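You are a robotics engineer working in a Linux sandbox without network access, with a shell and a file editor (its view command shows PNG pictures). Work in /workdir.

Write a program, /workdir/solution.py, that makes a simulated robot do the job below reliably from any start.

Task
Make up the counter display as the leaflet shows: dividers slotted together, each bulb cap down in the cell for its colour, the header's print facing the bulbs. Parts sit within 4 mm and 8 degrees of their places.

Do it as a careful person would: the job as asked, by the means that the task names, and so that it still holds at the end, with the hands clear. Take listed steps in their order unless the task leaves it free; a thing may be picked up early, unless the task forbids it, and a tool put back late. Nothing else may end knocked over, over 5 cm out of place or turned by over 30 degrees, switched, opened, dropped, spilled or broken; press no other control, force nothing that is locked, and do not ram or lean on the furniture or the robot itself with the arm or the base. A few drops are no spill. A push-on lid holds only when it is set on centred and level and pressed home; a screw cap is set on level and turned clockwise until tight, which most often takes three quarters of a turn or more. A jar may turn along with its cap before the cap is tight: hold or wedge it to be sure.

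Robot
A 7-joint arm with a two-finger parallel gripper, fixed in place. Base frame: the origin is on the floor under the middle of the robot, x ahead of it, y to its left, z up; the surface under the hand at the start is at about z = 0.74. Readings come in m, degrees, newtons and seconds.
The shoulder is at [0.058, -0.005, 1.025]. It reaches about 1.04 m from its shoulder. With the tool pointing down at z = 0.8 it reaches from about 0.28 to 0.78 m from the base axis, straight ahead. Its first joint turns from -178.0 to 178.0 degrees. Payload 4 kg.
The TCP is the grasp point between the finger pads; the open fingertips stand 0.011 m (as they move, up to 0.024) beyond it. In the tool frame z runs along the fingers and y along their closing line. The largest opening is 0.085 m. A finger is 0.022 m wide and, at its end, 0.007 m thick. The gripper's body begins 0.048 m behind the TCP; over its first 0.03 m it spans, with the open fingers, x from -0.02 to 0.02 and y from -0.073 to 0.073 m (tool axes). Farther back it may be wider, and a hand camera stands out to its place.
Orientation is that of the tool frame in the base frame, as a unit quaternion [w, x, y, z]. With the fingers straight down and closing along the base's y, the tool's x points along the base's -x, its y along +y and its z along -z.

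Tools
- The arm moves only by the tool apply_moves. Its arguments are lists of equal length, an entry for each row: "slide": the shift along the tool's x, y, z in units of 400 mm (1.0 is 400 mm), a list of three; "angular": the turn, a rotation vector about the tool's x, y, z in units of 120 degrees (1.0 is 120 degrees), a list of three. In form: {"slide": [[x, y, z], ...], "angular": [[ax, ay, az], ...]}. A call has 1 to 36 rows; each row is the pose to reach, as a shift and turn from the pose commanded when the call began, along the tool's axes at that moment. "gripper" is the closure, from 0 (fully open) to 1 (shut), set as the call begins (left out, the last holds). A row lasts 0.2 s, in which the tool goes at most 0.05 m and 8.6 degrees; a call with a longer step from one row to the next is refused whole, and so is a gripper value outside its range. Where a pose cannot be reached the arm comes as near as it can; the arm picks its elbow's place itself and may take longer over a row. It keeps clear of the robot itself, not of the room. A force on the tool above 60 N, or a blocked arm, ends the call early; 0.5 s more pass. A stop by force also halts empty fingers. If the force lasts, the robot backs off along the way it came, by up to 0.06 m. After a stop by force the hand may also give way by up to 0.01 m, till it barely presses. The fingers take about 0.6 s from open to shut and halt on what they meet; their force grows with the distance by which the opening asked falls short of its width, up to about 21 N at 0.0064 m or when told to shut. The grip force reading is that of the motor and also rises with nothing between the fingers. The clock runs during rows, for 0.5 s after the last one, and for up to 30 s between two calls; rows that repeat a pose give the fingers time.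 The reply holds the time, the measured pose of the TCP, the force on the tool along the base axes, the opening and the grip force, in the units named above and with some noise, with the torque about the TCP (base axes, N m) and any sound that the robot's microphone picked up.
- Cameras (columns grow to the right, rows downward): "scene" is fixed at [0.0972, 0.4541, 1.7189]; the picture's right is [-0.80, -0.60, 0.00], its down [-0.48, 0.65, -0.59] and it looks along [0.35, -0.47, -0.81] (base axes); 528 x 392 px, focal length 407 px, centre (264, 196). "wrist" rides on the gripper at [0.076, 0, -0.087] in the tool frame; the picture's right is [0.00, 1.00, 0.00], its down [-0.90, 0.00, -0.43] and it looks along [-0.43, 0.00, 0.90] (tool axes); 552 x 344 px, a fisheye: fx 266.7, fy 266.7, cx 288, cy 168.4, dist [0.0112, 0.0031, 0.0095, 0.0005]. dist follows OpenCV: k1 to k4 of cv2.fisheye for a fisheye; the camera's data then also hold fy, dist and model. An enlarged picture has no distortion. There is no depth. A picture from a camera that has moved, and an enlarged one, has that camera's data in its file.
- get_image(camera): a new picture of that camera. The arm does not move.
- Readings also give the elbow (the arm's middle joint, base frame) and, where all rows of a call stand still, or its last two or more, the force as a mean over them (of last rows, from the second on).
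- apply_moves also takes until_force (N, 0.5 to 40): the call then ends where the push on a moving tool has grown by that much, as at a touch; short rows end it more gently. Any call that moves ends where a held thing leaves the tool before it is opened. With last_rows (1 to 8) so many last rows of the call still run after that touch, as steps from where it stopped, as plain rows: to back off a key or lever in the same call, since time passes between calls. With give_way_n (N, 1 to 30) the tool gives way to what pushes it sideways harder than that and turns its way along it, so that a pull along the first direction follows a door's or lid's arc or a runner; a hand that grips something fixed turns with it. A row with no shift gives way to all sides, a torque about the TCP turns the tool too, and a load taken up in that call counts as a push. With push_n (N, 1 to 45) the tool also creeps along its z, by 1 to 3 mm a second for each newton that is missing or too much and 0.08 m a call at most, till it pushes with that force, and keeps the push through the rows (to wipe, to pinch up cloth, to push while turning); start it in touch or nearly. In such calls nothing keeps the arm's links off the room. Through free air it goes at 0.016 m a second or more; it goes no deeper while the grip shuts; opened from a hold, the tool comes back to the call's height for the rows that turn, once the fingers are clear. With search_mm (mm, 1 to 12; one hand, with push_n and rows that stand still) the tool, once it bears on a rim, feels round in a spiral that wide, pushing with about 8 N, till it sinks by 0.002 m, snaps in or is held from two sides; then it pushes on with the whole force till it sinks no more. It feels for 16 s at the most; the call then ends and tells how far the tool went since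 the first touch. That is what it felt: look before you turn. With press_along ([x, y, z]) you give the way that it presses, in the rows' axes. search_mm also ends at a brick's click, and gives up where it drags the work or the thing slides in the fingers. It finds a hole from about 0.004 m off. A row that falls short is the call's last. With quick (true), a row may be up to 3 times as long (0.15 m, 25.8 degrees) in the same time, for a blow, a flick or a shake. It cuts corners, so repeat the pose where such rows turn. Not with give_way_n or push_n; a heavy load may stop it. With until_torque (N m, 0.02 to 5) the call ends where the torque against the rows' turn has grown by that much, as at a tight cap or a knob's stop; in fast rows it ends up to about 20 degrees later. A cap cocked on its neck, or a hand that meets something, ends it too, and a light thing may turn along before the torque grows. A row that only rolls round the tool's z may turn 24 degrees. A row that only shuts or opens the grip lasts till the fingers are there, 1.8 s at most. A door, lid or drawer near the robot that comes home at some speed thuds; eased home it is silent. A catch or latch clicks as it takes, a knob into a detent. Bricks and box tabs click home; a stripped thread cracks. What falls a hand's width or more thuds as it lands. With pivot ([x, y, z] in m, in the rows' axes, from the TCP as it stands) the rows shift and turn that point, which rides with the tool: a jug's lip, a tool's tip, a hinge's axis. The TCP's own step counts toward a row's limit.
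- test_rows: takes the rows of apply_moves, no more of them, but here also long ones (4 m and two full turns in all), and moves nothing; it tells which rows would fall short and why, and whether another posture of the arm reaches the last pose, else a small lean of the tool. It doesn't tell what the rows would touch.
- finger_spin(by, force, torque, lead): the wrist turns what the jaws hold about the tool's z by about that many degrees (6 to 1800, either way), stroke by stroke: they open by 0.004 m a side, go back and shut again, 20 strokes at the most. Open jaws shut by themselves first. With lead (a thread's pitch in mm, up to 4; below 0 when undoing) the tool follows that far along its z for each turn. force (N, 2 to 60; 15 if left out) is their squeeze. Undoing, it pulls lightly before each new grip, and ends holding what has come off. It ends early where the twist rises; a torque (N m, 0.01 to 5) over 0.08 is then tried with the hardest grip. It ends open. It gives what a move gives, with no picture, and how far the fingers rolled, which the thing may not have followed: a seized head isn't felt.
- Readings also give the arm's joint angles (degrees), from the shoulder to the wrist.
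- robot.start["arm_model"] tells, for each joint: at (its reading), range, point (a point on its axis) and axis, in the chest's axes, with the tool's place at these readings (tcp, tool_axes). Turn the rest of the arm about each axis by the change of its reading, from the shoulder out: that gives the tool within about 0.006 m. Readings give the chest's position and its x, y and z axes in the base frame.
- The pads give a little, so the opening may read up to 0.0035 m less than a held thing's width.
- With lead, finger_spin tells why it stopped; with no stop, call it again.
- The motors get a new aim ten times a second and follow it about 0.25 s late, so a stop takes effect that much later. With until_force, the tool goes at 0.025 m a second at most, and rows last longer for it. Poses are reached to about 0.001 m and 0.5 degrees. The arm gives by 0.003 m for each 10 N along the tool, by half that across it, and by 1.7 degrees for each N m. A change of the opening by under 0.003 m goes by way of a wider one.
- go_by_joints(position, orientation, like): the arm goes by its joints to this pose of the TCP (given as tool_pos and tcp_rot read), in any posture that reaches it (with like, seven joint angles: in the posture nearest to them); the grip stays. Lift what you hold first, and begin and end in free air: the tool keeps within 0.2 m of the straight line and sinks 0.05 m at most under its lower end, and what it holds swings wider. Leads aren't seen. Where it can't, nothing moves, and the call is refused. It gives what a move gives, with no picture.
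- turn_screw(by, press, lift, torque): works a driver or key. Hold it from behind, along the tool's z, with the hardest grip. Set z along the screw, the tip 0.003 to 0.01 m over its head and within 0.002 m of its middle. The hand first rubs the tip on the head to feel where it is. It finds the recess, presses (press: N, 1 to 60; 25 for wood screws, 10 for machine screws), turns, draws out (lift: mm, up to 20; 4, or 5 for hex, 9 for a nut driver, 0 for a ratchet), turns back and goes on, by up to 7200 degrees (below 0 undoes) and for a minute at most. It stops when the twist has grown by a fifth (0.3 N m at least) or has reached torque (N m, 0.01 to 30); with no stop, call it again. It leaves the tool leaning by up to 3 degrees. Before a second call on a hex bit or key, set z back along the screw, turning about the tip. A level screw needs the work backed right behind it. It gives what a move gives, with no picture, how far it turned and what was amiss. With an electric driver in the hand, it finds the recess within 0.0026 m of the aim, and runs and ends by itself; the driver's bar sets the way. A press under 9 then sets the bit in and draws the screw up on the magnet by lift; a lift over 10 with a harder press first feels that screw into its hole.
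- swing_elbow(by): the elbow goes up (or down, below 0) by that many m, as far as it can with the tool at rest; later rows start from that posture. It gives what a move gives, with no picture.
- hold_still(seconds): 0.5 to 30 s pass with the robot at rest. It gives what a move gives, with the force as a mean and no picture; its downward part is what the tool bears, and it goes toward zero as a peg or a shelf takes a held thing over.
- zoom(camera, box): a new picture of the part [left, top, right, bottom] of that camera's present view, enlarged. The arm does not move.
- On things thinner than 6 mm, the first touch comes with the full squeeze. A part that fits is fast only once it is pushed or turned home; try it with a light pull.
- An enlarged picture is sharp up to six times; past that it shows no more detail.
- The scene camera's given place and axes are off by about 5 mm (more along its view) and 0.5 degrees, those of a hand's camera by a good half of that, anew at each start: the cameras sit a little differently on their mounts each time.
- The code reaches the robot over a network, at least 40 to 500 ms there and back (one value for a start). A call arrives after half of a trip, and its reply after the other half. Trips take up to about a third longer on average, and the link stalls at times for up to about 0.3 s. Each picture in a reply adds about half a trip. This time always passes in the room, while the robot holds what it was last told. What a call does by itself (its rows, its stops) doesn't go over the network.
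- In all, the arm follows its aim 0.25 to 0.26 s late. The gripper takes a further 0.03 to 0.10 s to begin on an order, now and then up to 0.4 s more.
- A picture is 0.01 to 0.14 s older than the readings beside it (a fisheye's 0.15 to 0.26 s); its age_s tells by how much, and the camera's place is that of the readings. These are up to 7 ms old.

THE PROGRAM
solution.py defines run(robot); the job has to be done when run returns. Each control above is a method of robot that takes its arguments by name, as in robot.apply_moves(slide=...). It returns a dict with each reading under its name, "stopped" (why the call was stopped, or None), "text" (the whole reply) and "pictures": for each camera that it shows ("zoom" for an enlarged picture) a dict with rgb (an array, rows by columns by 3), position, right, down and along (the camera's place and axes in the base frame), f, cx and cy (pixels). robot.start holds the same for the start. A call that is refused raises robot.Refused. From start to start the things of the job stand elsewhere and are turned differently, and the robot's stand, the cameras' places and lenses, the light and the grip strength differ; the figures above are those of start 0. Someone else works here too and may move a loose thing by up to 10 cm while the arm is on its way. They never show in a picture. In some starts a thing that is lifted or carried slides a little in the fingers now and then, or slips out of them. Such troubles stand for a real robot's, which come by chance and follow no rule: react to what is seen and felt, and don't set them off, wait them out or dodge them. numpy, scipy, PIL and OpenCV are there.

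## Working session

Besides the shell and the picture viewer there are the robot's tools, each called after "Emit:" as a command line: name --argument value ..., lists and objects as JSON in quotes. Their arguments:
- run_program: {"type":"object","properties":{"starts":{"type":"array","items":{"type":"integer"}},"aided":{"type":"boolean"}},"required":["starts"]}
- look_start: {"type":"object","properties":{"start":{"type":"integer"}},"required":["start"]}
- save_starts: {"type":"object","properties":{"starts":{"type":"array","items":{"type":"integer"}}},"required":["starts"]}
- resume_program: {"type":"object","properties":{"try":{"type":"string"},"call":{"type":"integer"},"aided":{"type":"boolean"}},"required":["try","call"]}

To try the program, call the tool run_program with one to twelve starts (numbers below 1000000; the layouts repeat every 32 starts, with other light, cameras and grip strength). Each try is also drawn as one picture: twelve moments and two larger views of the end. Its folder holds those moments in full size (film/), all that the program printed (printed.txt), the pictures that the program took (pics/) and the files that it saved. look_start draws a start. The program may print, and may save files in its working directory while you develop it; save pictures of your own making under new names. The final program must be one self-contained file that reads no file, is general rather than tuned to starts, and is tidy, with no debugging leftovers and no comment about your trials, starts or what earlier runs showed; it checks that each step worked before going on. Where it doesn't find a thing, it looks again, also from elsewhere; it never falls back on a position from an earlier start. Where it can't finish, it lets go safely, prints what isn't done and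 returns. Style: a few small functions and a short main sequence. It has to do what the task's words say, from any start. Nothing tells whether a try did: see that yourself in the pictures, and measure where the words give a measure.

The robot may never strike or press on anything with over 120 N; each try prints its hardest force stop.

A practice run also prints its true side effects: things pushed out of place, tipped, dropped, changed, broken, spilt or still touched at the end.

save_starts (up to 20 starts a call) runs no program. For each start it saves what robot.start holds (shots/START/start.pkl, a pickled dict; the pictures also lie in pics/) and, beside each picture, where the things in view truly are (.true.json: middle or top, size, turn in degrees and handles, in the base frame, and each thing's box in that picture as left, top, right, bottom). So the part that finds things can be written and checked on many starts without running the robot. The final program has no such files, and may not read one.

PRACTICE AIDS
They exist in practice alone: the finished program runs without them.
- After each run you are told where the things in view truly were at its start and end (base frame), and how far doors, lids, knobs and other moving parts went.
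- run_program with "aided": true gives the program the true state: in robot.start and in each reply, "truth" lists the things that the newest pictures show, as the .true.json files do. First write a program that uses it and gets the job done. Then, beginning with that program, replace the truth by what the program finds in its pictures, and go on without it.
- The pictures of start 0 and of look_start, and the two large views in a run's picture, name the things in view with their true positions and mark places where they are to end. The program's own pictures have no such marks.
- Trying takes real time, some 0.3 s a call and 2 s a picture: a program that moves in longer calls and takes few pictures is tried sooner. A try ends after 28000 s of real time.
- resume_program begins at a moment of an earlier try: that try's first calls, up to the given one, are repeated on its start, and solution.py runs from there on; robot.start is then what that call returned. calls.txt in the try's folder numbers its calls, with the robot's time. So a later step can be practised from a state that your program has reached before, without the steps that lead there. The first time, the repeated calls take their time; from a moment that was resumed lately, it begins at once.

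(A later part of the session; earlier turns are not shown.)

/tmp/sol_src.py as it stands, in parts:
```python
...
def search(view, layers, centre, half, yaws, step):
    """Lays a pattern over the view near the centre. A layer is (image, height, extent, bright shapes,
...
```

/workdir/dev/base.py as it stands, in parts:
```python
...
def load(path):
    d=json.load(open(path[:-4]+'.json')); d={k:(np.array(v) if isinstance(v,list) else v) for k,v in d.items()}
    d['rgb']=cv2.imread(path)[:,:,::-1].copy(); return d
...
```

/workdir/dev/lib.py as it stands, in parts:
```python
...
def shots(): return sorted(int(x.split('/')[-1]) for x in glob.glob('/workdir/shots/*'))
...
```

```bash
cd /workdir && cat src/h_bulbs.py src/z_main.py build.py dev/wrap.py lg.sh dev/ev.py dev/sheet.py dev/lib.py
```

```text
# ---------------------------------------------------------------- bulbs

BULB_GAP, BULB_DEPTH = 0.064, 0.008
BULB_OUTLINE = np.r_[ring(GLOBE, 8), ring(CAP_RADIUS, 4) - STEM * UP]


def plan_bulb_grip(bench, view, bulb, cell):
    """Chooses how to hold a bulb: (tool in the bulb's frame, its seat), or None. The hand is pitched to reach
    far, and to take a lying bulb so that it can be turned upright."""
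    at_bulb, at_tray = bench.obstacles(bench.slots, True), bench.obstacles(bench.slots, False)
    wide, narrow, now = hand_outline(BULB_GAP), hand_outline(2 * GLOBE + 0.005), bench.arm.joints[6] + 180
    cluttered = 1 - view.table()

    def poses(yaw, pitch, corner):
        grip = turn(UP, yaw) @ turn(Y, pitch) @ DOWN @ shift(z=BULB_DEPTH - tips(2 * GLOBE))
        return grip, shift(*cell + (SEAT + STEM) * UP) @ turn(UP, corner - yaw)

    def costs(yaw, pitch, corner):
        yield pitch ** 2 / 60
        grip, seat = poses(yaw, pitch, corner)
        pick, down = bulb @ grip, bench.tray @ seat @ grip
        yield 110 * (1 + pick[2, 2])
        yield max(strain(pick), strain(pick @ shift(z=-0.06)), strain(shift(z=0.03) @ pick))
        yield max(strain(down), strain(shift(z=HOVER - SEAT) @ down))
        yield (abs(twist(pick) - now) + abs(twist(pick) - twist(down))) / 30
        hand = placed(pick, wide)
        yield crowding(hand, at_bulb)
        yield crowding(placed(shift(z=0.005) @ down, narrow), at_tray)
        low = hand[hand[:, 2] < FLOOR + 0.003]
        yield 2 * sample(cluttered, view.pixels(low)[None]).sum() if len(low) else 0

    yaws = range(0, 360, 15) if bulb[2, 2] > 0.9 else (0, 15, 165, 180, 195, 345)
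    best = cheapest(itertools.product(yaws, range(-56, 57, 4), (45, 135, 225, 315)), costs)
    return best and poses(*best)


def look_at_bulb(bench, colour, centre):
    """Looks closely where a bulb was last seen. Returns the picture and the bulb's pose, None if it is gone."""
    view = look_at(bench.arm, centre, 0.22)
    bench.forget(centre)
    bench.note_bulbs(view)
    near = [other for other in bench.bulbs(colour) if norm((other - centre)[:2]) < 0.04]
    return view, fit_bulb(view, colour, near[0]) if near else None


def measure_bulb(view, colour, bulb):
    """Finds how far a held bulb has sunk in the fingers."""
    miss, sight = globe_miss(view, colour, bulb[:3, 3]), unit(bulb[:3, 3] - view.origin)
    return None if miss is None else shift(z=miss[2] / (1.1 - sight[2] ** 2)) @ bulb


def take_bulb(bench, colour, centre, cell):
    """Lifts the bulb. Returns its pose in the tool frame and its seat, or None."""
    arm = bench.arm
    view, bulb = look_at_bulb(bench, colour, centre)
    if bulb is None:
        return None
    bench.forget(bulb[:3, 3])
    plan = plan_bulb_grip(bench, view, bulb, cell)
    if plan:
        grip, seat = plan
        arm.travel(bulb @ grip @ shift(z=-0.06), BULB_GAP)
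        miss = globe_miss(arm.look(), colour, bulb[:3, 3])
        DEV.bulb(bulb, miss) #DEV
        if miss is not None and norm(miss) < 0.003:
            bulb = shift(*0.6 * miss[:2]) @ bulb
            if arm.feel(bulb @ grip) and 0.038 < arm.grip(0) < 0.05:
                held = inv(arm.measured) @ bulb
                arm.load = placed(held, BULB_OUTLINE)
                if arm.line(shift(z=0.03) @ arm.pose, 0.012):
                    return held, seat
            let_go(arm, BULB_GAP)
    bench.loose.append((colour, bulb[:3, 3]))
    return None


def set_bulb(bench, colour, cell):
    """Brings a bulb of the colour to the cell."""
    arm = bench.arm
    for attempt in range(8):
        known = find_bulbs(bench, colour)
        try:
            taken = take_bulb(bench, colour, known[attempt // 2 % len(known)], cell)
            if taken is None:
                continue
            held, seat = taken
            if not put(bench, seat, held, BULB_OUTLINE, FLOOR - SEAT, lambda view, bulb: measure_bulb(view, colour, bulb)):
                raise Unfinished(f"a {colour} bulb would not go in")
        except Slipped:
            trace('NOTE bulb slipped') #DEV
            below = arm.pose[:3, 3] * [1, 1, 0] + (TABLE + GLOBE) * UP
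            let_go(arm, BULB_GAP)
            bench.note_bulbs(look_at(arm, below, 0.36))
            continue
        let_go(arm, 2 * GLOBE + 0.005)
        bench.seated.append(solid(seat, (0, 0, -STEM), (0, 0, 0), GLOBE))
        bench.filled += 1
        return
    raise Unfinished(f"a {colour} bulb could not be taken")


# ---------------------------------------------------------------- the job

def make_up_display(bench):
    survey(bench)
    read_leaflet(bench)
    find_rack(bench)
    top = FLOOR + CARD_SIZE["long divider"][2]
    for slot, y in ((0.042, CELL / 2), (0.084, -CELL / 2)):
        set_card(bench, slot, shift(0, y, top))
    for slot, x in ((0.0, -CELL), (-0.042, 0), (-0.084, CELL)):
        set_card(bench, slot, shift(x, 0, top) @ turn(UP, 90))
    for colour, cell in zip(bench.plan, CELLS):
        set_bulb(bench, colour, cell)
    set_card(bench, max(RACK_SLOTS), shift(0, HEADER_SLOT, SEAT + CARD_SIZE["header"][2]))


def run(robot):
    bench = Bench(Arm(robot))
    try:
        make_up_display(bench)
    except (Unfinished, Slipped) as trouble:
        print("Not finished:", trouble)
import sys; sys.path.insert(0,'/workdir/dev')
from lib import source
if len(sys.argv)>1 and sys.argv[1]=='final':
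    t=source()
else:
    t=source(True)+(open(sys.argv[1]).read() if len(sys.argv)>1 else '')
    t+='''

import sys; sys.path.insert(0,'/workdir/dev')
import wrap as DEV
trace=DEV.trace
_run=run
def run(robot):
    import traceback,time
    t0=time.time()
    try: _run(DEV.Rec(robot))
    except Exception: traceback.print_exc(file=sys.stdout)
    print('calls',DEV.REC.n,'real s',round(time.time()-t0))
'''
compile(t,'solution.py','exec'); open('/workdir/solution.py','w').write(t); print(len(t.splitlines()),'lines')
import cv2,pickle,sys,time,numpy as np
np.set_printoptions(precision=4,suppress=True,linewidth=200)
LOG=None; REC=None
def trace(*a):
    global LOG
    if LOG is None: LOG=open('log.txt','w')
    print(*a,file=LOG,flush=True)
def truth(name=''):
    return [t for t in (REC.truth if REC else []) if name in t['name']]
class Rec:
    def __init__(s,robot):
        global REC; REC=s
        s._r=robot; s.start=robot.start; s.Refused=robot.Refused; s.n=0; s.f=open('rec.pkl','wb'); s._save('start',{},robot.start); s.truth=robot.start.get('truth',[]); s.t0=time.time()
    def _save(s,name,kw,r):
        q={k:v for k,v in r.items() if k!='pictures'}; q['pictures']={c:{k:(v if k!='rgb' else cv2.imencode('.png',v)[1]) for k,v in p.items()} for c,p in r.get('pictures',{}).items()}
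        pickle.dump((s.n,name,kw,q),s.f); s.f.flush()
    def __getattr__(s,name):
        f=getattr(s._r,name)
        def call(**kw):
            r=f(**kw); s.n+=1; s._save(name,kw,r)
            if r.get('truth'): s.truth=r['truth']
            extra=[x for x in r['text'].split('\n') if x.split(':')[0] not in ('clock','tool_pos','tcp_rot','force','torque','gripper_width','grip_force','joint angles','elbow','chest position','chest axes','mean force','truth') and 'joints allow' not in x and x.strip()]
            o={k:(round(v,3) if isinstance(v,float) else v) for k,v in kw.items() if k not in('slide','angular')}
            if 'slide' in kw: o['rows']=len(kw['slide'])
            trace(f"  #{s.n} {name} {o} t={r.get('clock')} p={r.get('tool_pos')} F={r.get('force')} T={r.get('torque')} w={r.get('gripper_width')} g={r.get('grip_force')} j={[round(x) for x in r.get('joint angles',[])]}",r.get('stopped') or '',' | '.join(extra)[:300])
            return r
        return call
def near(name,p):
    T=truth(name)
    return min(T,key=lambda t:np.linalg.norm(np.array(t['centre'])-p)) if T else None
def card(c,kind):
    if c is None: return
    h=0.075 if kind=='header' else 0.013; m=c[:3,3]-c[:3,2]*h; t=near(kind,m)
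    if t: trace('   TRUE card err mm',np.round((np.array(t['centre'])-m)@c[:3,:3]*1000,1),'yaw',round((t['yaw']-np.degrees(np.arctan2(c[1,0],c[0,0]))+90)%180-90,1),'tilt',t['tilt'])
def bulb(b,miss):
    m=b[:3,3]-b[:3,2]*0.014; t=near('bulb',m); tilt=round(np.degrees(np.arccos(min(1,b[2,2]))))
    if tilt: trace('NOTE lying bulb at',b[:3,3].round(3),'cap toward',round(np.degrees(np.arctan2(-b[1,2],-b[0,2]))))
    trace('   low look miss',None if miss is None else (miss*1000).round(1),'z',b[2,3].round(4))
    if t and np.linalg.norm(np.array(t['centre'])-m)<0.02: trace('   TRUE bulb err mm',np.round((np.array(t['centre'])-m)*1000,1),'tilt',t['tilt'],'yaw',t['yaw'])
def held(tool,h,seen):
    c=tool@h; t=near('',c[:3,3]-[0,0,0.014] if h[2,3]>-1 else 0)
    for name,dz in (('divider',0.013),('header',0.075),('bulb',0.014)):
        m=c[:3,3]-c[:3,2]*dz; t=near(name,m)
        if t and np.linalg.norm(np.array(t['centre'])-m)<0.02:
            trace('   TRUE held',name,'moved in hand mm (tool axes)',np.round((np.array(t['centre'])-m)@tool[:3,:3]*1000,1),'left after look',None if seen is None else np.round((np.array(t['centre'])-seen[:3,3]+seen[:3,2]*dz)@tool[:3,:3]*1000,1),'tilt',t['tilt'])
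#!/bin/bash
# lg.sh run from to : compact log between call numbers
f=runs/$1/log.txt
awk -v a=${2:-0} -v b=${3:-9999} '/^  #/{n=substr($1,2)+0} n>=a&&n<=b' $f | sed -e 's/ j=\[[^]]*\]//' -e 's/apply_moves/mv/' -e "s/get_image {'camera': 'wrist'}.*/img/" -e 's/ T=\[[^]]*\]//' -e "s/'//g" -e 's/until_force/uf/' -e 's/the force on the tool changed by as much as was asked/force/' -e 's/; the commanded pose is now the measured one//' -e 's/np.float64//g' | cut -c1-${4:-200}
import sys,glob,re
import numpy as np
for d in sorted(glob.glob(f'/workdir/runs/{int(sys.argv[1]):03d}_start*'),key=lambda d:int(d.split('start')[1])):
    L=open(d+'/log.txt').read().split('\n'); n=0; out=[]; miss=0; tries=0
    for l in L:
        m=re.match(r'  #(\d+)',l)
        if m: n=int(m[1])
        if 'left the tool' in l: out.append(f'#{n} SLIP '+re.search(r'p=\[.*?\]',l)[0])
        elif m and 'stopped' in l and 'as much as was asked' not in l and 'it sank' not in l: out.append(f'#{n} '+l[l.index('stopped'):][:90])
        m=re.search(r'TRUE held (\w+) moved in hand mm \(tool axes\) \[(.*?)\].*tilt (\d+)',l)
        if m and (np.abs(np.array(m[2].split(),float)).max()>2.6 or int(m[3])>2): out.append(f'#{n} slid {m[1]} [{m[2]}] tilt {m[3]}')
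        m=re.search(r'held .* tray \[(.*?)\]',l)
        if m and np.abs(np.array(m[1].split(),float)).max()>0.004: out.append(f'#{n} tray moved {m[1]}')
        if 'tray None' in l: out.append(f'#{n} notray')
        m=re.search(r'short of seat (\S+)',l)
        if m:
            tries+=1
            if float(m[1])>0.003: out.append(f'#{n} short {float(m[1])*1000:.0f}')
        if l.startswith('NOTE'): out.append(f'#{n} '+l[5:])
    print(d.split('/')[-1],f'({tries} puts):','; '.join(out))
"""sheet.py cols scale run:start:call ... -> v/a.png"""
from lib import *
cols,scale=int(sys.argv[1]),float(sys.argv[2]); ims=[]; cache={}
for a in sys.argv[3:]:
    r,s,n=map(int,a.split(':'))
    if (r,s) not in cache: cache[r,s]=dict(pics(record(r,s)))
    im=cache[r,s][n]['rgb'].copy(); im=cv2.resize(im,None,fx=scale,fy=scale,interpolation=cv2.INTER_CUBIC); cv2.putText(im,a,(4,14),0,.45,(255,255,0),1); ims.append(im)
while len(ims)%cols: ims.append(ims[0]*0)
cv2.imwrite('v/a.png',np.vstack([np.hstack(ims[i:i+cols]) for i in range(0,len(ims),cols)])[...,::-1])
import sys,glob,json,types,time,pickle,re,os
sys.path.insert(0,'/workdir/dev')
import numpy as np, cv2
from base import load
from reach import truth
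def source(dev=False):
    t=''.join(open(f).read() for f in sorted(glob.glob('/workdir/src/[a-z]_*.py')))
    if not dev: return ''.join(l for l in t.splitlines(True) if '#DEV' not in l)
    return t
def module(dev=False):
    m=types.ModuleType('sol'); open('/tmp/sol_src.py','w').write(source(dev)); 
    if dev: m.trace=print; import wrap; m.DEV=wrap
    exec(compile(source(dev),'/tmp/sol_src.py','exec'),m.__dict__); return m
def shots(): return sorted(int(x.split('/')[-1]) for x in glob.glob('/workdir/shots/*'))
def record(run,start='*'):
    d=glob.glob(f'/workdir/runs/{run:03d}_start{start}')[0]; f=open(d+'/rec.pkl','rb'); out=[]
    while True:
        try: out.append(pickle.load(f))
        except EOFError: break
    for r in out:
        for p in r[3]['pictures'].values(): p['rgb']=cv2.imdecode(p['rgb'],1)
    return out
def pics(rec,cam='wrist'): return [(r[0],r[3]['pictures'][cam]) for r in rec[1:] if cam in r[3]['pictures']]
```

```bash
cd /workdir && python dev/ev.py 19; for s in 1 7 12 15 16; do echo == $s; tail -3 runs/019_start$s/log.txt | cut -c1-100; done; ls runs/019_start12
```

```text
019_start1 (13 puts): #144 short 10; #159 short 10; #174 short 10; #181 lying bulb at [ 0.44  -0.385  0.784] cap toward 103; #188 slid bulb [-13.5  -1.3  -5.7] tilt 76; #203 notray
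019_start7 (14 puts): #101 short 11; #117 short 10; #133 short 10; #140 lying bulb at [ 0.376 -0.379  0.784] cap toward -109; #149 slid bulb [ 0.9 -0.7 -4.3] tilt 0; #153 short 11; #173 lying bulb at [ 0.439 -0.44   0.784] cap toward -143; #178 slid bulb [ 11.4  -1.7 -10.7] tilt 73; #182 short 7; #186 slid bulb [ 6.5 -1.2 -2.9] tilt 78; #190 short 15; #194 notray; #194 slid bulb [ 3.5 -0.9  2.8] tilt 82; #198 slid bulb [ 4.1 -0.8  3.5] tilt 82; #202 short 21; #205 slid bulb [ 0.7 -1.7  8. ] tilt 85; #208 short 21
019_start12 (16 puts): #111 short 10; #123 tray moved -0.0042 -0.0021; #141 short 10; #169 short 11
019_start13 (18 puts): #52 slid divider [2.7 0.  1.6] tilt 2; #98 short 11; #114 short 12; #145 short 11; #188 short 12; #200 slid bulb [ 1.7  0.7 -5.6] tilt 1; #218 short 11; #263 short 13; #309 short 4
019_start15 (16 puts): #96 short 10; #126 short 11; #142 short 11; #158 short 11; #179 lying bulb at [ 0.535 -0.264  0.784] cap toward 146; #186 slid bulb [-13.2   4.8  -5.2] tilt 76; #189 short 5; #201 notray; #209 short 10; #224 short 10; #238 short 11; #260 lying bulb at [ 0.411 -0.265  0.784] cap toward -119; #264 lying bulb at [ 0.41  -0.263  0.784] cap toward -118; #268 lying bulb at [ 0.41  -0.263  0.784] cap toward -121; #272 lying bulb at [ 0.41  -0.263  0.784] cap toward -121; #276 lying bulb at [ 0.41  -0.263  0.784] cap toward -117; #280 lying bulb at [ 0.41  -0.264  0.784] cap toward -119; #284 lying bulb at [ 0.41  -0.263  0.784] cap toward -118; #288 lying bulb at [ 0.41  -0.263  0.784] cap toward -115
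019_start16 (16 puts): #24 slid divider [-0.3 -0.1  3.2] tilt 2; #38 slid divider [ 0.5 -0.2  4.7] tilt 4; #93 slid bulb [ 0.1  0.1 -6.4] tilt 1; #119 slid bulb [ 0.4 -0.3 -4.6] tilt 1; #173 slid bulb [ 1.2 -0.7 -8.3] tilt 0; #187 short 40; #191 short 37; #195 short 35; #199 short 29
== 1
  #226 get_image {'camera': 'wrist'} t=None p=None F=None T=None w=None g=None j=[]  taken
  #227 apply_moves {'rows': 4} t=493.5 p=[0.3688, -0.5694, 0.8911] F=[-0.3, -0.6, 0.1] T=[-0.03, 0.0
  #228 get_image {'camera': 'wrist'} t=None p=None F=None T=None w=None g=None j=[]  taken
== 7
  #208 apply_moves {'until_force': 5.0, 'rows': 9} t=493.8 p=[0.4124, -0.0317, 0.8022] F=[-1.0, -0.5
   short of seat 0.020901431287472017
  #209 apply_moves {'rows': 4} t=495.2 p=[0.4126, -0.0315, 0.8162] F=[0.6, -0.7, -1.1] T=[0.0, -0.01
== 12
  #259 get_image {'camera': 'wrist'} t=None p=None F=None T=None w=None g=None j=[]  taken
  #260 apply_moves {'rows': 4} t=640.3 p=[0.5741, 0.2757, 0.9134] F=[-0.2, 0.0, 0.4] T=[-0.02, 0.0, 
  #261 get_image {'camera': 'wrist'} t=None p=None F=None T=None w=None g=None j=[]  taken
== 15
   globe 0.7916666666666666
NOTE lying bulb at [ 0.41  -0.263  0.784] cap toward -115
   low look miss [-0.1 -4.4  6.9] z 0.7845
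== 16
  #199 apply_moves {'until_force': 4.0, 'rows': 13} t=427.3 p=[0.1952, 0.3474, 0.8414] F=[-0.3, -2.2
   short of seat 0.029047688114831383
  #200 apply_moves {'rows': 4} t=428.7 p=[0.1957, 0.349, 0.8562] F=[0.1, 0.9, 0.2] T=[-0.02, 0.0, -0
calls.txt
film
film.png
log.txt
pics
printed.txt
rec.pkl
solution.py
```

```bash
cd /workdir && ./lg.sh 019_start12 225 262 170; echo; ./lg.sh 019_start15 255 268 170
```

```text
  #225 mv {uf: 4.0, rows: 13} t=567.8 p=[0.3184, 0.3532, 0.8307] F=[-0.7, -0.4, 0.0] w=0.0448 g=36.3  
  #226 mv {rows: 2} t=569.1 p=[0.3163, 0.3538, 0.8308] F=[0.4, 0.1, -0.8] w=0.0448 g=36.2  
  #227 mv {rows: 2} t=570.4 p=[0.317, 0.3525, 0.8307] F=[-0.4, -0.2, 0.2] w=0.0448 g=35.6  
  #228 mv {uf: 5.0, rows: 9} t=573.2 p=[0.3163, 0.3525, 0.808] F=[-1.2, -0.3, 1.1] w=0.0448 g=36.6 stopped in row 9: force; the commanded pose now lies on the rows line, 
   short of seat 0.00022782283788480573
  #229 mv {gripper: 0.412, rows: 1} t=574.5 p=[0.3163, 0.3525, 0.8079] F=[0.2, 0.0, -0.1] w=0.0494 g=0.1  
  #230 mv {rows: 5} t=576.4 p=[0.3165, 0.3533, 0.8574] F=[-0.5, 0.8, -1.0] w=0.0494 g=0.0  
  #231 mv {rows: 17} t=580.9 p=[0.5873, 0.0169, 0.9205] F=[0.6, -0.1, 0.1] w=0.0494 g=0.0  
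  #232 img
GRIP (150, 0, 225) 0.4311742338395656
  #233 mv {gripper: 0.247, rows: 8} t=584.9 p=[0.6161, 0.0025, 0.8623] F=[-0.4, -1.0, 0.0] w=0.0636 g=0.0  
  #234 img
   globe 0.9583333333333334
   low look miss [ 0.1  0.2 -0. ] z 0.79
   TRUE bulb err mm [0.9 0.6 0. ] tilt 0 yaw 102.0
  #235 mv {uf: 4.0, rows: 12} t=589.1 p=[0.6146, -0.0004, 0.8038] F=[0.6, 0.5, 0.7] w=0.0636 g=0.0  
  #236 mv {gripper: 1.0, rows: 1} t=591.1 p=[0.6151, -0.0002, 0.8045] F=[0.8, 0.3, -0.9] w=0.0448 g=36.5  
  #237 mv {rows: 6} t=593.2 p=[0.6145, -0.0007, 0.8343] F=[0.0, -0.2, -0.6] w=0.0448 g=36.5  
  #238 mv {rows: 17} t=597.5 p=[0.37, 0.322, 0.8919] F=[-0.2, -0.7, -0.8] w=0.0448 g=36.8  
  #239 img
   tray fit [-0.      0.0005  0.0272] [(11, 13), (11, 11), (16, 16), (7, 7), (24, 24)]
   globe 0.5416666666666666
   held [-0.      0.      0.0005] tray [-0.      0.0005]
   TRUE held bulb moved in hand mm (tool axes) [ 1.   0.2 -0.5] left after look [ 1.   0.2 -0.1] tilt 1
  #240 mv {uf: 4.0, rows: 13} t=601.8 p=[0.373, 0.3237, 0.8298] F=[-0.6, 0.5, -1.0] w=0.0448 g=36.3  
  #241 mv {rows: 2} t=603.0 p=[0.3724, 0.3256, 0.8305] F=[0.0, 0.5, -0.1] w=0.0448 g=36.6  
  #242 mv {rows: 2} t=604.4 p=[0.3721, 0.3245, 0.8303] F=[0.0, -0.5, 0.6] w=0.0448 g=36.8  
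  #243 mv {uf: 5.0, rows: 9} t=607.4 p=[0.3712, 0.324, 0.8083] F=[-0.3, -1.2, 1.0] w=0.0448 g=36.3 stopped in row 9: force; the commanded pose now lies on the rows line, 
   short of seat 0.00027264146776218023
  #244 mv {gripper: 0.412, rows: 1} t=608.8 p=[0.3706, 0.3244, 0.8089] F=[0.6, 0.7, 0.8] w=0.0501 g=0.3  
  #245 mv {rows: 5} t=610.6 p=[0.3722, 0.3232, 0.8586] F=[0.8, -0.1, 0.2] w=0.0501 g=0.0  
  #246 mv {rows: 11} t=613.8 p=[0.5662, 0.303, 0.9198] F=[0.0, 0.2, -0.1] w=0.0501 g=0.1  
  #247 img
  #248 mv {rows: 4} t=617.5 p=[0.5654, 0.2918, 0.9135] F=[0.5, -0.3, 0.1] w=0.0501 g=0.0  
  #249 img
  #250 mv {rows: 4} t=621.5 p=[0.566, 0.2872, 0.9135] F=[0.5, -0.2, -0.5] w=0.0501 g=0.0  
  #251 img
  #252 mv {rows: 4} t=625.1 p=[0.567, 0.285, 0.9142] F=[-0.4, 0.0, -0.7] w=0.0501 g=0.0  
  #253 img
  #254 mv {rows: 4} t=628.5 p=[0.5687, 0.282, 0.9138] F=[0.5, 0.4, -0.2] w=0.0501 g=0.2  
  #255 img
  #256 mv {rows: 4} t=632.7 p=[0.5711, 0.2791, 0.9137] F=[-0.3, -0.2, -0.4] w=0.0501 g=0.1  
  #257 img
  #258 mv {rows: 4} t=636.6 p=[0.5732, 0.2775, 0.9139] F=[0.6, -1.0, -0.3] w=0.0501 g=0.0  
  #259 img
  #260 mv {rows: 4} t=640.3 p=[0.5741, 0.2757, 0.9134] F=[-0.2, 0.0, 0.4] w=0.0501 g=0.1  
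  #261 img

  #255 mv {gripper: 0.412, rows: 1} t=693.7 p=[0.4416, -0.0872, 0.8085] F=[0.2, -0.2, -0.2] w=0.0496 g=0.0  
  #256 mv {rows: 5} t=695.6 p=[0.4373, -0.0914, 0.857] F=[0.9, 0.9, -0.7] w=0.0496 g=0.0  
  #257 mv {rows: 11} t=698.9 p=[0.3832, -0.278, 0.9193] F=[0.0, 0.0, -0.1] w=0.0496 g=0.1  
  #258 img
GRIP (0, 48, 315) 56.16988144422896
  #259 mv {gripper: 0.247, rows: 12} t=704.1 p=[0.4282, -0.234, 0.8497] F=[0.1, -0.3, 0.3] w=0.0634 g=0.0  
  #260 img
   globe 0.7916666666666666
NOTE lying bulb at [ 0.411 -0.265  0.784] cap toward -119
   low look miss [-1.9 -3.6  5.9] z 0.7845
  #261 mv {rows: 14} t=708.9 p=[0.3805, -0.2718, 0.9128] F=[-0.1, 0.2, 1.1] w=0.0634 g=0.1  
  #262 img
GRIP (0, 48, 315) 55.35565140530849
  #263 mv {gripper: 0.247, rows: 15} t=714.8 p=[0.4263, -0.2324, 0.8506] F=[-0.4, 0.2, 0.3] w=0.0634 g=0.1  
  #264 img
   globe 0.8333333333333334
NOTE lying bulb at [ 0.41  -0.263  0.784] cap toward -118
   low look miss [-0.6 -4.5  6.3] z 0.7845
  #265 mv {rows: 15} t=719.6 p=[0.3769, -0.2706, 0.9137] F=[-0.6, 0.2, -0.1] w=0.0634 g=0.1  
  #266 img
GRIP (0, 48, 315) 55.43369655532558
  #267 mv {gripper: 0.247, rows: 14} t=725.3 p=[0.4285, -0.2354, 0.8495] F=[0.3, 0.2, -1.4] w=0.0634 g=0.1  
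  #268 img
   globe 0.8125
NOTE lying bulb at [ 0.41  -0.263  0.784] cap toward -121
   low look miss [-1.  -4.4  6.2] z 0.7845
```

```bash
cd /workdir && for s in 1 7 12 13 15 16; do echo == $s; grep -E "low look miss|TRUE bulb err|short of seat" runs/019_start$s/log.txt | awk '/short/{printf " short %.1f\n", $4*1000; next}{sub(/^ +/,""); printf "%s | ", $0}' | sed -e 's/low look miss/M/g' -e 's/TRUE bulb err mm/E/g' -e 's/tilt 0 yaw [-0-9.]*//g' | cut -c1-220; echo; done
```

```text
== 1
 short 0.1
 short -0.7
 short 0.7
 short -0.7
 short 0.5
M [-0.2 -0.1 -0. ] z 0.79 | E [-0.7 -1.6  0. ]  |  short 0.8
M [-0.  -0.2  0. ] z 0.79 |  short 0.7
M [-0.4 -0.3  0.2] z 0.79 | E [ 0.1 -1.1  0. ]  |  short 0.6
M [-0.1 -0.4 -0.1] z 0.794 |  short 9.9
M [ 0.2 -0.3 -0.1] z 0.79 | E [ 0.5 -0.9  0. ]  |  short 9.7
M [-0.3  0.1  0.1] z 0.79 | E [-0.1 -0.9  0. ]  |  short 10.2
M [ 1.9 -1.9 -0. ] z 0.7845 | E [  5.1 -15.7  -1.1]  |  short 2.2
M [0.2 0.2 0.1] z 0.79 |  short 0.8

== 7
 short 0.3
 short -1.2
 short 0.6
 short 0.8
 short 0.9
M None z 0.79 | M [ 0.4 -0.3 -0.1] z 0.79 | E [0.8 0.4 0. ]  |  short 10.7
M [-0.2 -0.2  0.1] z 0.79 | E [0.8 0.2 0. ]  |  short 10.4
M [ 0.2 -0.2 -0.1] z 0.794 | E [0.2 0.6 0. ]  |  short 9.9
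M [ 1.  -3.8  8.9] z 0.7845 | M [-0.1 -0.2  0. ] z 0.79 | E [0.3 0.1 0. ]  |  short 10.5
M [ 0.1 -0.2  0. ] z 0.79 | E [0.9 0.6 0. ]  |  short 0.3
M [ 0.8 -2.   1.6] z 0.7845 | E [13.2  8.3 -1.1]  |  short 7.1
 short 14.5
 short 20.6
 short 20.9

== 12
 short -0.1
 short -1.7
 short 1.5
 short 0.7
 short 0.3
M [-0.3  0.6  0.3] z 0.79 | E [-0.   0.8  0. ]  |  short 1.0
M [-0.5  0.1  0.2] z 0.79 | E [0.3 0.6 0. ]  |  short 9.8
M [-0.   0.1  0. ] z 0.79 | E [0.8 0.4 0. ]  |  short 1.1
M [-0.3 -0.5  0.1] z 0.79 | E [0.8 0.3 0. ]  |  short 9.8
M [ 0.2  0.4 -0. ] z 0.79 |  short 0.2
M [0.1 0.2 0. ] z 0.794 | E [ 0.4 -0.2  0. ]  |  short 11.0
M [-0.1  0.1  0.1] z 0.79 |  short 0.3
M [-0.   0.1  0. ] z 0.794 | E [0.1 0.7 0. ]  |  short 0.8
M [ 0.1  0.2 -0. ] z 0.79 |  short 1.1
M [-0.  0.  0.] z 0.79 | E [0.2 0.2 0. ]  |  short 0.2
M [ 0.1  0.2 -0. ] z 0.79 | E [0.9 0.6 0. ]  |  short 0.3

== 13
 short 0.5
 short 0.7
 short 1.1
 short 0.8
 short 0.1
M [-0.2 -0.3  0. ] z 0.79 | E [ 0.3 -0.3  0. ]  |  short 10.7
M [ 0.  -0.2  0. ] z 0.79 | E [0.6 0.6 0. ]  |  short 12.0
M [-0.5 -0.1  0.2] z 0.79 |  short 0.3
M [-0.1 -0.6  0.1] z 0.79 | E [0.6 0.5 0. ]  |  short 11.2
M [ 0.  -0.3  0.1] z 0.79 |  short 0.1
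M [ 0.3 -0.4  0.2] z 0.79 | E [0.8 0.6 0. ]  |  short 1.0
M [ 0.1 -0.3  0.1] z 0.79 |  short 12.0
M [ 0.3  0.2 -0. ] z 0.79 | E [-0.2  1.7  0. ]  |  short -0.9
M [-0.3 -0.4  0.2] z 0.79 | E [0.6 1.  0. ]  |  short 11.3
M [ 0.8 -0.2  0.1] z 0.794 | E [1.  1.2 0. ]  |  short 2.0
M [ 0.4 -0.3  0.2] z 0.79 | E [0.6 0.9 0. ]  |  short 1.6
M [ 0.4 -0.2  0.1] z 0.79 | E [0.8 1.5 0. ]  |  short 13.0
 short 3.6

== 15
 short -0.3
 short -0.1
 short -0.3
 short -0.3
 short 1.1
M [ 0.3  0.1 -0.1] z 0.79 | E [0.3 0.9 0. ]  |  short 10.1
M [-0.1 -0.4  0.2] z 0.79 | E [0.4 0.7 0. ]  |  short 0.9
M [-0.  -0.1  0. ] z 0.79 | E [0.8 0.5 0. ]  |  short 10.9
M [ 0.  -0.5  0.2] z 0.79 | E [0.4 0.7 0. ]  |  short 10.6
M [0.  0.3 0. ] z 0.79 | E [0.5 0.5 0. ]  |  short 10.9
M [-0.1 -0.2  0. ] z 0.79 | E [0.  0.1 0. ]  |  short 0.8
M [ 1.1 -1.4  0.2] z 0.7845 | E [13.5 -6.1 -1.1]  |  short 5.2
M [0.5 0.3 0. ] z 0.794 |  short 10.3
M [-0.  -0.7  0. ] z 0.79 | E [0.9 0.3 0. ]  |  short 10.0
M [-0.1  0.2  0.1] z 0.79 |  short 11.5
M [-0.1  0.4  0.1] z 0.79 | E [0.8 0.4 0. ]  |  short 0.4
M [-1.9 -3.6  5.9] z 0.7845 | M [-0.6 -4.5  6.3] z 0.7845 | M [-1.  -4.4  6.2] z 0.7845 | M [-1.1 -4.4  6.4] z 0.7845 | M [-0.6 -4.5  6.3] z 0.7845 | M [-0.9 -4.3  6.1] z 0.7845 | M [-1.  -4.4  6.4] z 0.7845 | M [-0.1 -4

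== 16
 short 0.9
 short 1.3
 short 0.6
 short 0.5
 short -0.6
M [0.2 0.7 0.2] z 0.79 | E [-0.5  0.8  0. ]  |  short -3.4
M [0.4 0.2 0.2] z 0.79 |  short 0.2
M [0.3 0.4 0.2] z 0.79 | E [-1.1 -0.3  0. ]  |  short -0.0
M [0.2 0.  0.1] z 0.79 | E [-0.   0.8  0. ]  |  short 0.4
M [-0.1  0.3 -0.1] z 0.79 |  short 0.4
M [ 0.1 -0.3  0.1] z 0.79 | E [-0.7  1.   0. ]  |  short 1.1
M [0.2 0.3 0.1] z 0.79 | E [-0.6  0.1  0. ]  |  short -1.5
M [-1.1  0.8 -0.6] z 0.79 |  short 40.1
 short 37.2
 short 34.8
 short 29.0
```

```bash
cd /workdir && ./lg.sh 019_start16 166 200 190; echo; ./lg.sh 019_start1 200 228 150
```

```text
  #166 img
GRIP (345, -4, 135) 0.9095241873295614
  #167 mv {gripper: 0.247, rows: 8} t=364.1 p=[0.6065, 0.4506, 0.8636] F=[1.3, -0.4, -0.8] w=0.0645 g=0.0  
  #168 img
   globe 0.9166666666666666
   low look miss [0.2 0.3 0.1] z 0.79
   TRUE bulb err mm [-0.6  0.1  0. ] tilt 0 yaw 127.0
  #169 mv {uf: 4.0, rows: 12} t=367.5 p=[0.6106, 0.4488, 0.8041] F=[0.5, -0.5, 0.6] w=0.0645 g=0.0  
  #170 mv {gripper: 1.0, rows: 1} t=369.3 p=[0.6105, 0.4484, 0.8042] F=[0.0, -0.2, -0.7] w=0.0449 g=43.8  
  #171 mv {rows: 6} t=371.1 p=[0.6102, 0.4488, 0.8341] F=[0.0, 0.0, 0.5] w=0.0449 g=44.0  
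  #172 mv {rows: 17} t=375.3 p=[0.2299, 0.3999, 0.8922] F=[0.4, 0.0, 0.2] w=0.0444 g=42.0  
  #173 img
   tray fit [-0.0001  0.0001 -0.0245] [(19, 19), (18, 18), (14, 16), (10, 10), (67, 68)]
   globe 0.6041666666666666
   held [-0.     -0.      0.0065] tray [-0.0001  0.0001]
   TRUE held bulb moved in hand mm (tool axes) [ 1.2 -0.7 -8.3] left after look [ 1.6 -0.7 -1.8] tilt 0
  #174 mv {uf: 4.0, rows: 14} t=379.4 p=[0.2307, 0.3995, 0.8233] F=[0.4, 0.6, 0.3] w=0.0444 g=41.9  
  #175 mv {uf: 5.0, rows: 9} t=382.1 p=[0.2305, 0.3995, 0.8003] F=[0.0, 0.9, 1.2] w=0.0444 g=42.0 stopped in row 9: force; the commanded pose now lies on the rows line, as far along as the t
   short of seat -0.0014751762821315628
  #176 mv {gripper: 0.412, rows: 1} t=383.3 p=[0.2303, 0.3996, 0.8003] F=[-0.4, 0.4, 0.0] w=0.0496 g=0.1  
  #177 mv {rows: 5} t=385.0 p=[0.2288, 0.3987, 0.8506] F=[-0.7, 0.9, -0.2] w=0.0501 g=0.0  
  #178 mv {rows: 14} t=388.5 p=[0.5342, 0.3564, 0.9198] F=[0.0, 0.2, 0.1] w=0.0501 g=0.1  
  #179 img
GRIP (330, 0, 135) 0.480517759441553
  #180 mv {gripper: 0.247, rows: 8} t=393.3 p=[0.5035, 0.3707, 0.8648] F=[-0.4, -0.1, 0.5] w=0.064 g=0.1  
  #181 img
   globe 1.0
   low look miss [-1.1  0.8 -0.6] z 0.79
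  #182 mv {uf: 4.0, rows: 13} t=396.9 p=[0.5031, 0.3713, 0.8035] F=[0.2, 0.4, 0.0] w=0.064 g=0.1  
  #183 mv {gripper: 1.0, rows: 1} t=398.4 p=[0.5032, 0.3715, 0.8038] F=[-0.5, 0.5, 0.8] w=0.0448 g=45.1  
  #184 mv {rows: 6} t=400.3 p=[0.5027, 0.3717, 0.8342] F=[-0.6, -0.1, 0.4] w=0.0448 g=44.8  
  #185 mv {rows: 15} t=404.0 p=[0.1962, 0.3483, 0.8916] F=[0.1, 1.0, -0.5] w=0.0448 g=44.2  
  #186 img
   tray fit [0.0008 0.0006 0.0544] [(24, 24), (17, 24), (17, 18), (7, 8), (50, 50)]
   globe 0.4791666666666667
   held [ 0.      0.     -0.0011] tray [0.0008 0.0006]
  #187 mv {uf: 4.0, rows: 13} t=407.5 p=[0.1965, 0.3486, 0.849] F=[-0.4, 0.0, 1.0] w=0.0448 g=44.9 stopped in row 11: force; the commanded pose now lies on the rows line, as far along as the
   short of seat 0.040139113134778914
  #188 mv {rows: 4} t=409.0 p=[0.196, 0.3487, 0.8639] F=[-0.2, 0.0, 1.3] w=0.0448 g=44.9  
  #189 mv {rows: 4} t=410.5 p=[0.196, 0.3482, 0.8933] F=[0.0, 0.4, -0.3] w=0.0448 g=44.8  
  #190 img
   tray fit [ 0.0005 -0.0001  0.0631] [(24, 24), (18, 24), (18, 18), (7, 7), (47, 50)]
   globe 0.5208333333333334
   held [-0.     -0.     -0.0025] tray [ 0.0005 -0.0001]
  #191 mv {uf: 4.0, rows: 12} t=413.9 p=[0.1958, 0.3484, 0.8487] F=[-0.4, 0.7, -1.7] w=0.0448 g=44.9 stopped in row 11: force; the commanded pose now lies on the rows line, as far along as t
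   short of seat 0.037230724541916116
  #192 mv {rows: 4} t=415.4 p=[0.1964, 0.3487, 0.8644] F=[0.5, 0.0, -1.5] w=0.0448 g=44.3  
  #193 mv {rows: 4} t=416.8 p=[0.1967, 0.3484, 0.8957] F=[-0.1, 0.0, -0.4] w=0.0448 g=44.6  
  #194 img
   tray fit [-0.      0.     -0.0492] [(24, 24), (17, 24), (19, 19), (7, 7), (50, 50)]
   globe 0.4791666666666667
   held [-0.     -0.     -0.0009] tray [-0.  0.]
  #195 mv {uf: 4.0, rows: 13} t=420.4 p=[0.1965, 0.3473, 0.8472] F=[-0.2, 0.0, -0.2] w=0.0448 g=45.0 stopped in row 12: force; the commanded pose now lies on the rows line, as far along as t
   short of seat 0.03481425271636707
  #196 mv {rows: 4} t=421.8 p=[0.1961, 0.3475, 0.863] F=[-0.5, 0.5, 0.6] w=0.0448 g=44.2  
  #197 mv {rows: 4} t=423.3 p=[0.1966, 0.3482, 0.8972] F=[0.1, 0.4, -1.0] w=0.0448 g=44.9  
  #198 img
   tray fit [-0.0002 -0.0003 -0.004 ] [(24, 24), (17, 24), (19, 19), (7, 8), (50, 50)]
   globe 0.6458333333333334
   held [-0.  0.  0.] tray [-0.0002 -0.0003]
  #199 mv {uf: 4.0, rows: 13} t=427.3 p=[0.1952, 0.3474, 0.8414] F=[-0.3, -2.2, -0.2] w=0.0448 g=44.2 stopped in row 13: force; the commanded pose now lies on the rows line, as far along as 
   short of seat 0.029047688114831383
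  #200 mv {rows: 4} t=428.7 p=[0.1957, 0.349, 0.8562] F=[0.1, 0.9, 0.2] w=0.0448 g=44.9  

  #200 mv {gripper: 1.0, rows: 1} t=448.6 p=[0.2878, -0.2116, 0.8041] F=[0.8, 0.5, -0.4] w=0.045 g=38.1  
  #201 mv {rows: 6} t=450.5 p=[0.2888, -0.2118, 0.8337] F=[0.0, 1.3, 0.0] w=0.045 g=38.1  
  #202 mv {rows: 13} t=453.8 p=[0.514, -0.2553, 0.8905] F=[0.0, -0.2, 0.0] w=0.045 g=38.1  
  #203 img
   tray fit [ 0.0027 -0.0008 -0.1309] [(11, 12), (20, 24), (24, 24), (0, 3), (6, 25)]
   globe 0.5833333333333334
   held [-0.     -0.      0.0008] tray None
  #204 mv {rows: 8} t=456.7 p=[0.5821, -0.1832, 1.0289] F=[0.5, -0.8, -0.6] w=0.045 g=38.4  
  #205 img
   tray fit [-0.     -0.0043  0.8559] [(15, 15), (21, 21), (19, 19), (22, 22), (59, 60)]
  #206 mv {rows: 8} t=459.7 p=[0.5141, -0.2542, 0.8915] F=[0.5, -0.2, -0.4] w=0.045 g=37.9  
  #207 img
   tray fit [ 0.     -0.0006  0.0893] [(11, 12), (19, 24), (24, 24), (2, 3), (25, 25)]
   globe 0.5833333333333334
   held [-0.      0.      0.0009] tray [ 0.     -0.0006]
  #208 mv {uf: 4.0, rows: 13} t=463.6 p=[0.5118, -0.2535, 0.8283] F=[0.2, -0.3, -0.3] w=0.045 g=37.9  
  #209 mv {rows: 2} t=464.6 p=[0.5128, -0.2531, 0.8298] F=[0.2, 0.1, -0.4] w=0.045 g=38.0  
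  #210 mv {uf: 5.0, rows: 9} t=467.2 p=[0.5127, -0.2524, 0.808] F=[1.0, -0.2, 0.5] w=0.045 g=37.5 stopped in row 9: force; the commanded pose now lies
   short of seat 0.0008022272140972841
  #211 mv {gripper: 0.412, rows: 1} t=468.3 p=[0.5127, -0.2526, 0.8085] F=[-0.3, 0.0, 1.7] w=0.0495 g=0.6  
  #212 mv {rows: 5} t=470.0 p=[0.5118, -0.253, 0.8586] F=[-0.3, -0.7, -0.1] w=0.0495 g=0.2  
  #213 mv {rows: 15} t=473.7 p=[0.3834, -0.5757, 0.8946] F=[0.8, -0.4, -0.4] w=0.0495 g=0.0  
  #214 img
  #215 mv {rows: 4} t=476.4 p=[0.382, -0.5728, 0.8911] F=[-0.5, 0.5, -0.5] w=0.0495 g=0.0  
  #216 img
  #217 mv {rows: 4} t=479.1 p=[0.379, -0.5699, 0.8912] F=[-0.7, 0.4, 0.5] w=0.0495 g=0.2  
  #218 img
  #219 mv {rows: 4} t=481.9 p=[0.3768, -0.5712, 0.8906] F=[0.8, -0.1, 0.8] w=0.0495 g=0.0  
  #220 img
  #221 mv {rows: 4} t=484.8 p=[0.374, -0.5706, 0.8921] F=[0.6, 0.1, 0.3] w=0.0495 g=0.0  
  #222 img
  #223 mv {rows: 4} t=487.5 p=[0.3735, -0.5703, 0.8911] F=[-0.8, -0.3, -0.1] w=0.0495 g=0.0  
  #224 img
  #225 mv {rows: 4} t=490.3 p=[0.3711, -0.5688, 0.8919] F=[0.3, 0.1, -0.6] w=0.0495 g=0.0  
  #226 img
  #227 mv {rows: 4} t=493.5 p=[0.3688, -0.5694, 0.8911] F=[-0.3, -0.6, 0.1] w=0.0495 g=0.1  
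  #228 img
```

```bash
cd /workdir && python dev/sheet.py 2 1.5 19:16:179 19:16:181 19:16:186 19:16:198 19:1:214 19:12:247
```

```text
(no output)
```

View /workdir/v/a.png

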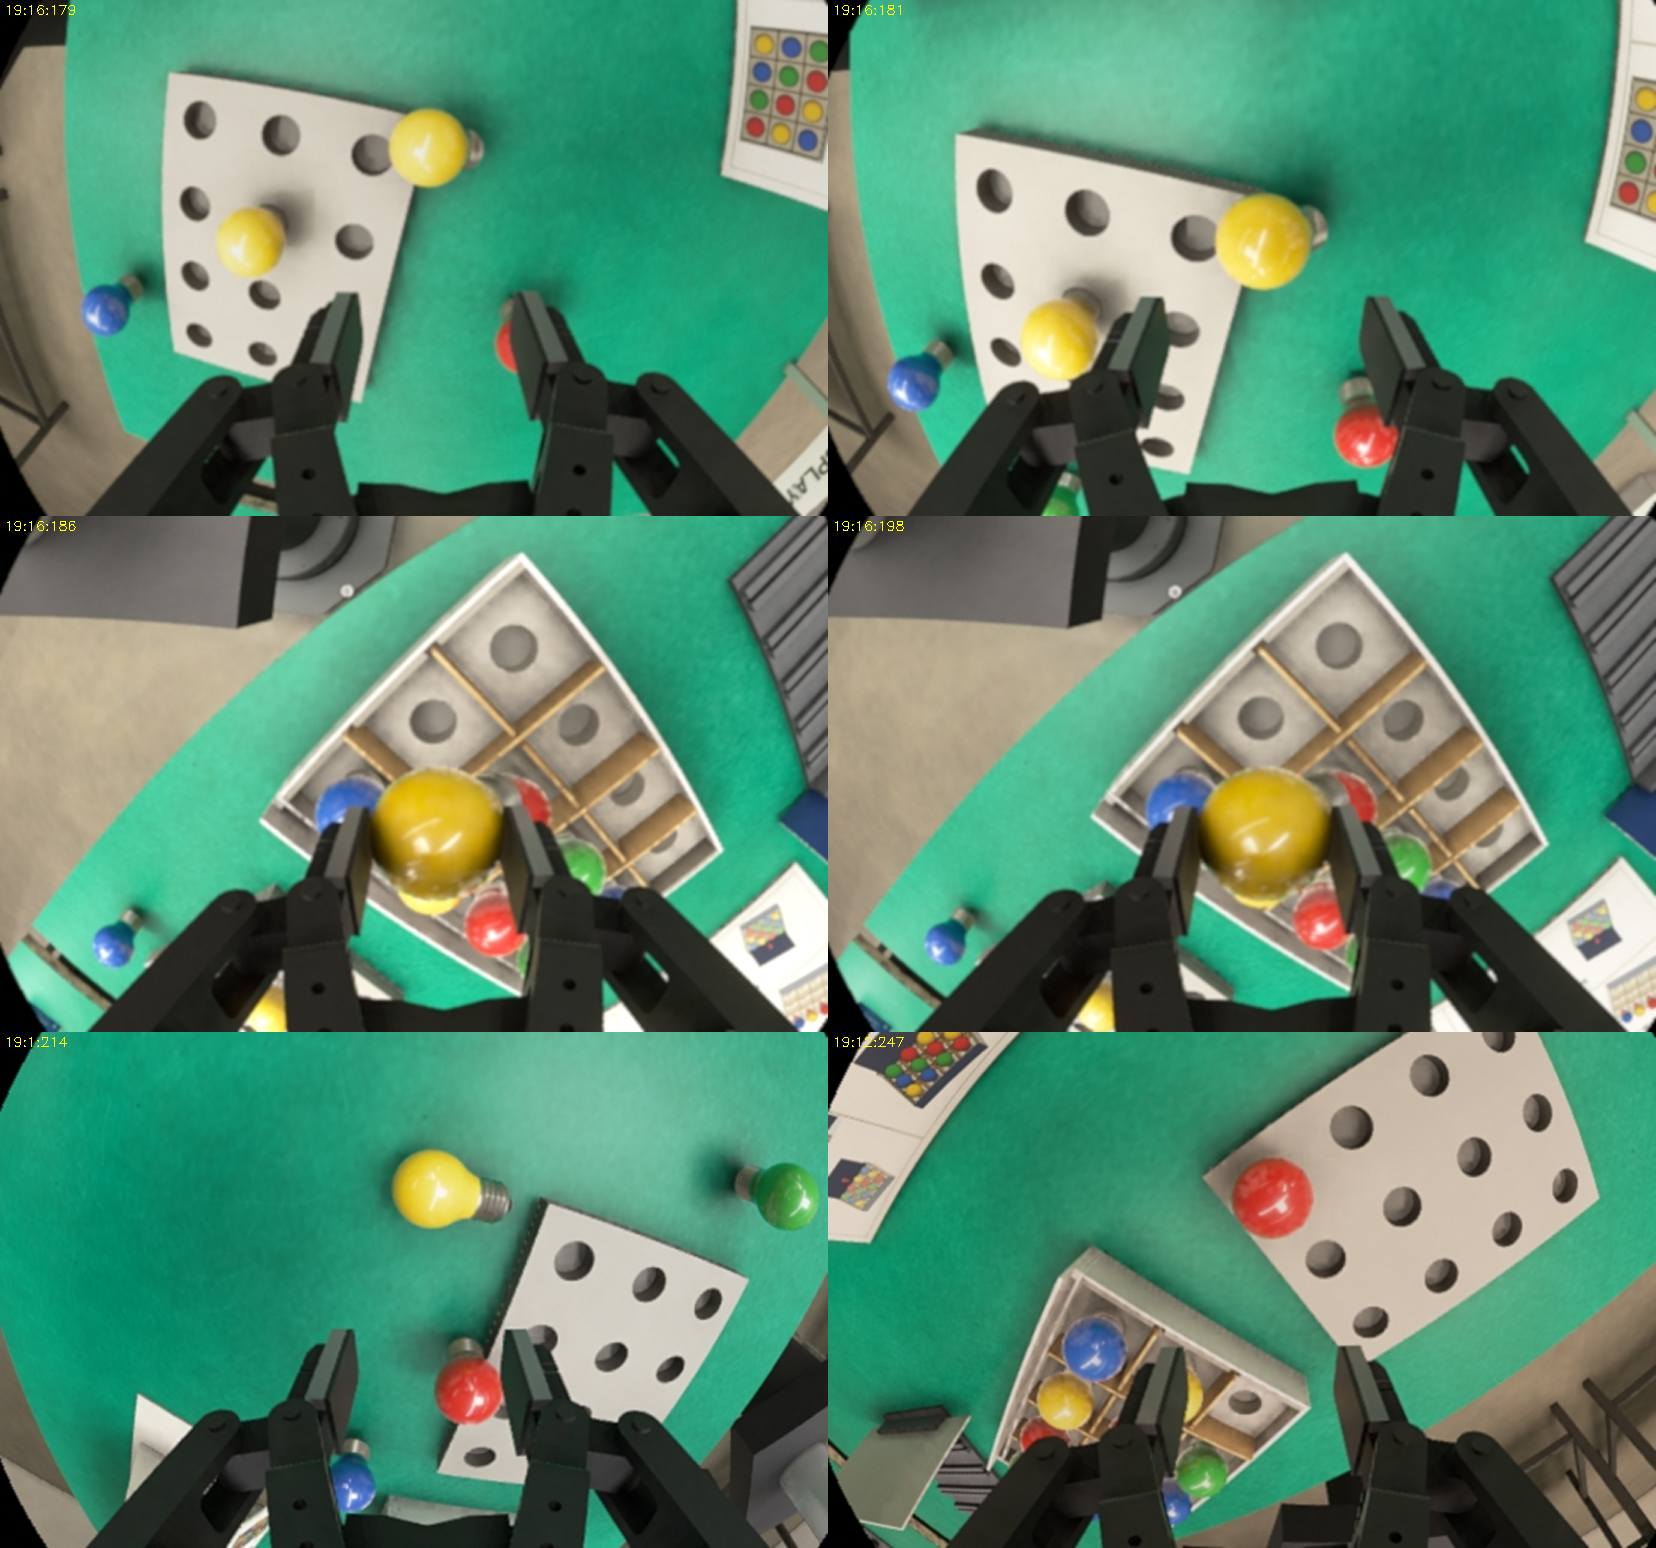

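```bash
cd /workdir && grep -l "left the tool" runs/*/log.txt; cat > dev/t_tilt.py <<'E'
from lib import *
import collections
for d in sorted(glob.glob('/workdir/runs/*')):
    if not os.path.exists(d+'/rec.pkl'): continue
    f=open(d+'/rec.pkl','rb'); seen=[]; snd=[]
    while True:
        try: n,name,kw,r=pickle.load(f)
        except Exception: break
        if re.search('thud|knock|crack|clat',r.get('text','').split('truth')[0]): snd.append((n,name,r.get('tool_pos'),r.get('gripper_width')))
        for t in r.get('truth') or []:
            if 'bulb' in t['name'] and t['tilt']>8 and t['centre'][2]<0.8:
                if not any(np.linalg.norm(np.array(t['centre'])-c)<0.01 for _,_,c,_ in seen): seen.append((n,t['name'],t['centre'],t['tilt']))
    if seen or snd: print(d.split('/')[-1],seen[:5],'SOUND',snd)
E
python dev/t_tilt.py | cut -c1-600
```

```text
runs/014_start5/log.txt
010_start1 [(0, 'yellow party bulb', [0.357, -0.594, 0.759], 76)] SOUND []
015_start7 [(154, 'blue party bulb', [0.258, -0.283, 0.759], 76)] SOUND [(154, 'apply_moves', [0.2758, -0.3579, 0.8627], 0.0701)]
015_start9 [(131, 'green party bulb', [0.354, 0.46, 0.78], 10)] SOUND []
016_start9 [(0, 'blue party bulb', [0.57, -0.056, 0.759], 76), (0, 'red party bulb', [0.698, -0.058, 0.759], 76), (0, 'green party bulb', [0.364, 0.291, 0.792], 32)] SOUND []
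019_start1 [(0, 'yellow party bulb', [0.357, -0.594, 0.759], 76), (192, 'red party bulb', [0.564, -0.212, 0.794], 81), (193, 'red party bulb', [0.561, -0.212, 0.781], 79)] SOUND []
019_start15 [(189, 'red party bulb', [0.506, -0.071, 0.798], 86), (191, 'red party bulb', [0.506, -0.077, 0.788], 111)] SOUND []
019_start7 [(85, 'green party bulb', [0.281, -0.112, 0.76], 77), (182, 'green party bulb', [0.426, -0.033, 0.792], 73), (191, 'green party bulb', [0.42, -0.024, 0.793], 82)] SOUND []
```

```bash
cd /workdir && ls runs | tr '\n' ' '; ls shots | wc -l; python - <<'E'
import sys; sys.path.insert(0,'dev')
from lib import *
for s in shots():
    for f in glob.glob(f'/workdir/shots/{s}/pics/*scene.true.json'):
        T=json.load(open(f)); T=T if isinstance(T,list) else T.get('things',T)
        L=[(t['name'],t['centre'],t['tilt']) for t in T if 'bulb' in t['name'] and t.get('tilt',0)>5]
        if L: print(s,L)
E
```

```text
003_start0 004_start0 006_start0 007_start0 008_start0 010_start1 011_start14 011_start2 011_start24 011_start3 011_start5 012_start0 013_start0 014_start0 014_start3 014_start4 014_start5 015_start10 015_start11 015_start3 015_start4 015_start6 015_start7 015_start8 015_start9 016_start9 017_start14 017_start3 017_start6 017_start8 018_start2 018_start8 019_start1 019_start12 019_start13 019_start15 019_start16 019_start7 36
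1 [('yellow party bulb', [0.357, -0.594, 0.759], 76)]
33 [('yellow party bulb', [0.357, -0.594, 0.759], 76)]
65 [('yellow party bulb', [0.357, -0.594, 0.759], 76)]
```

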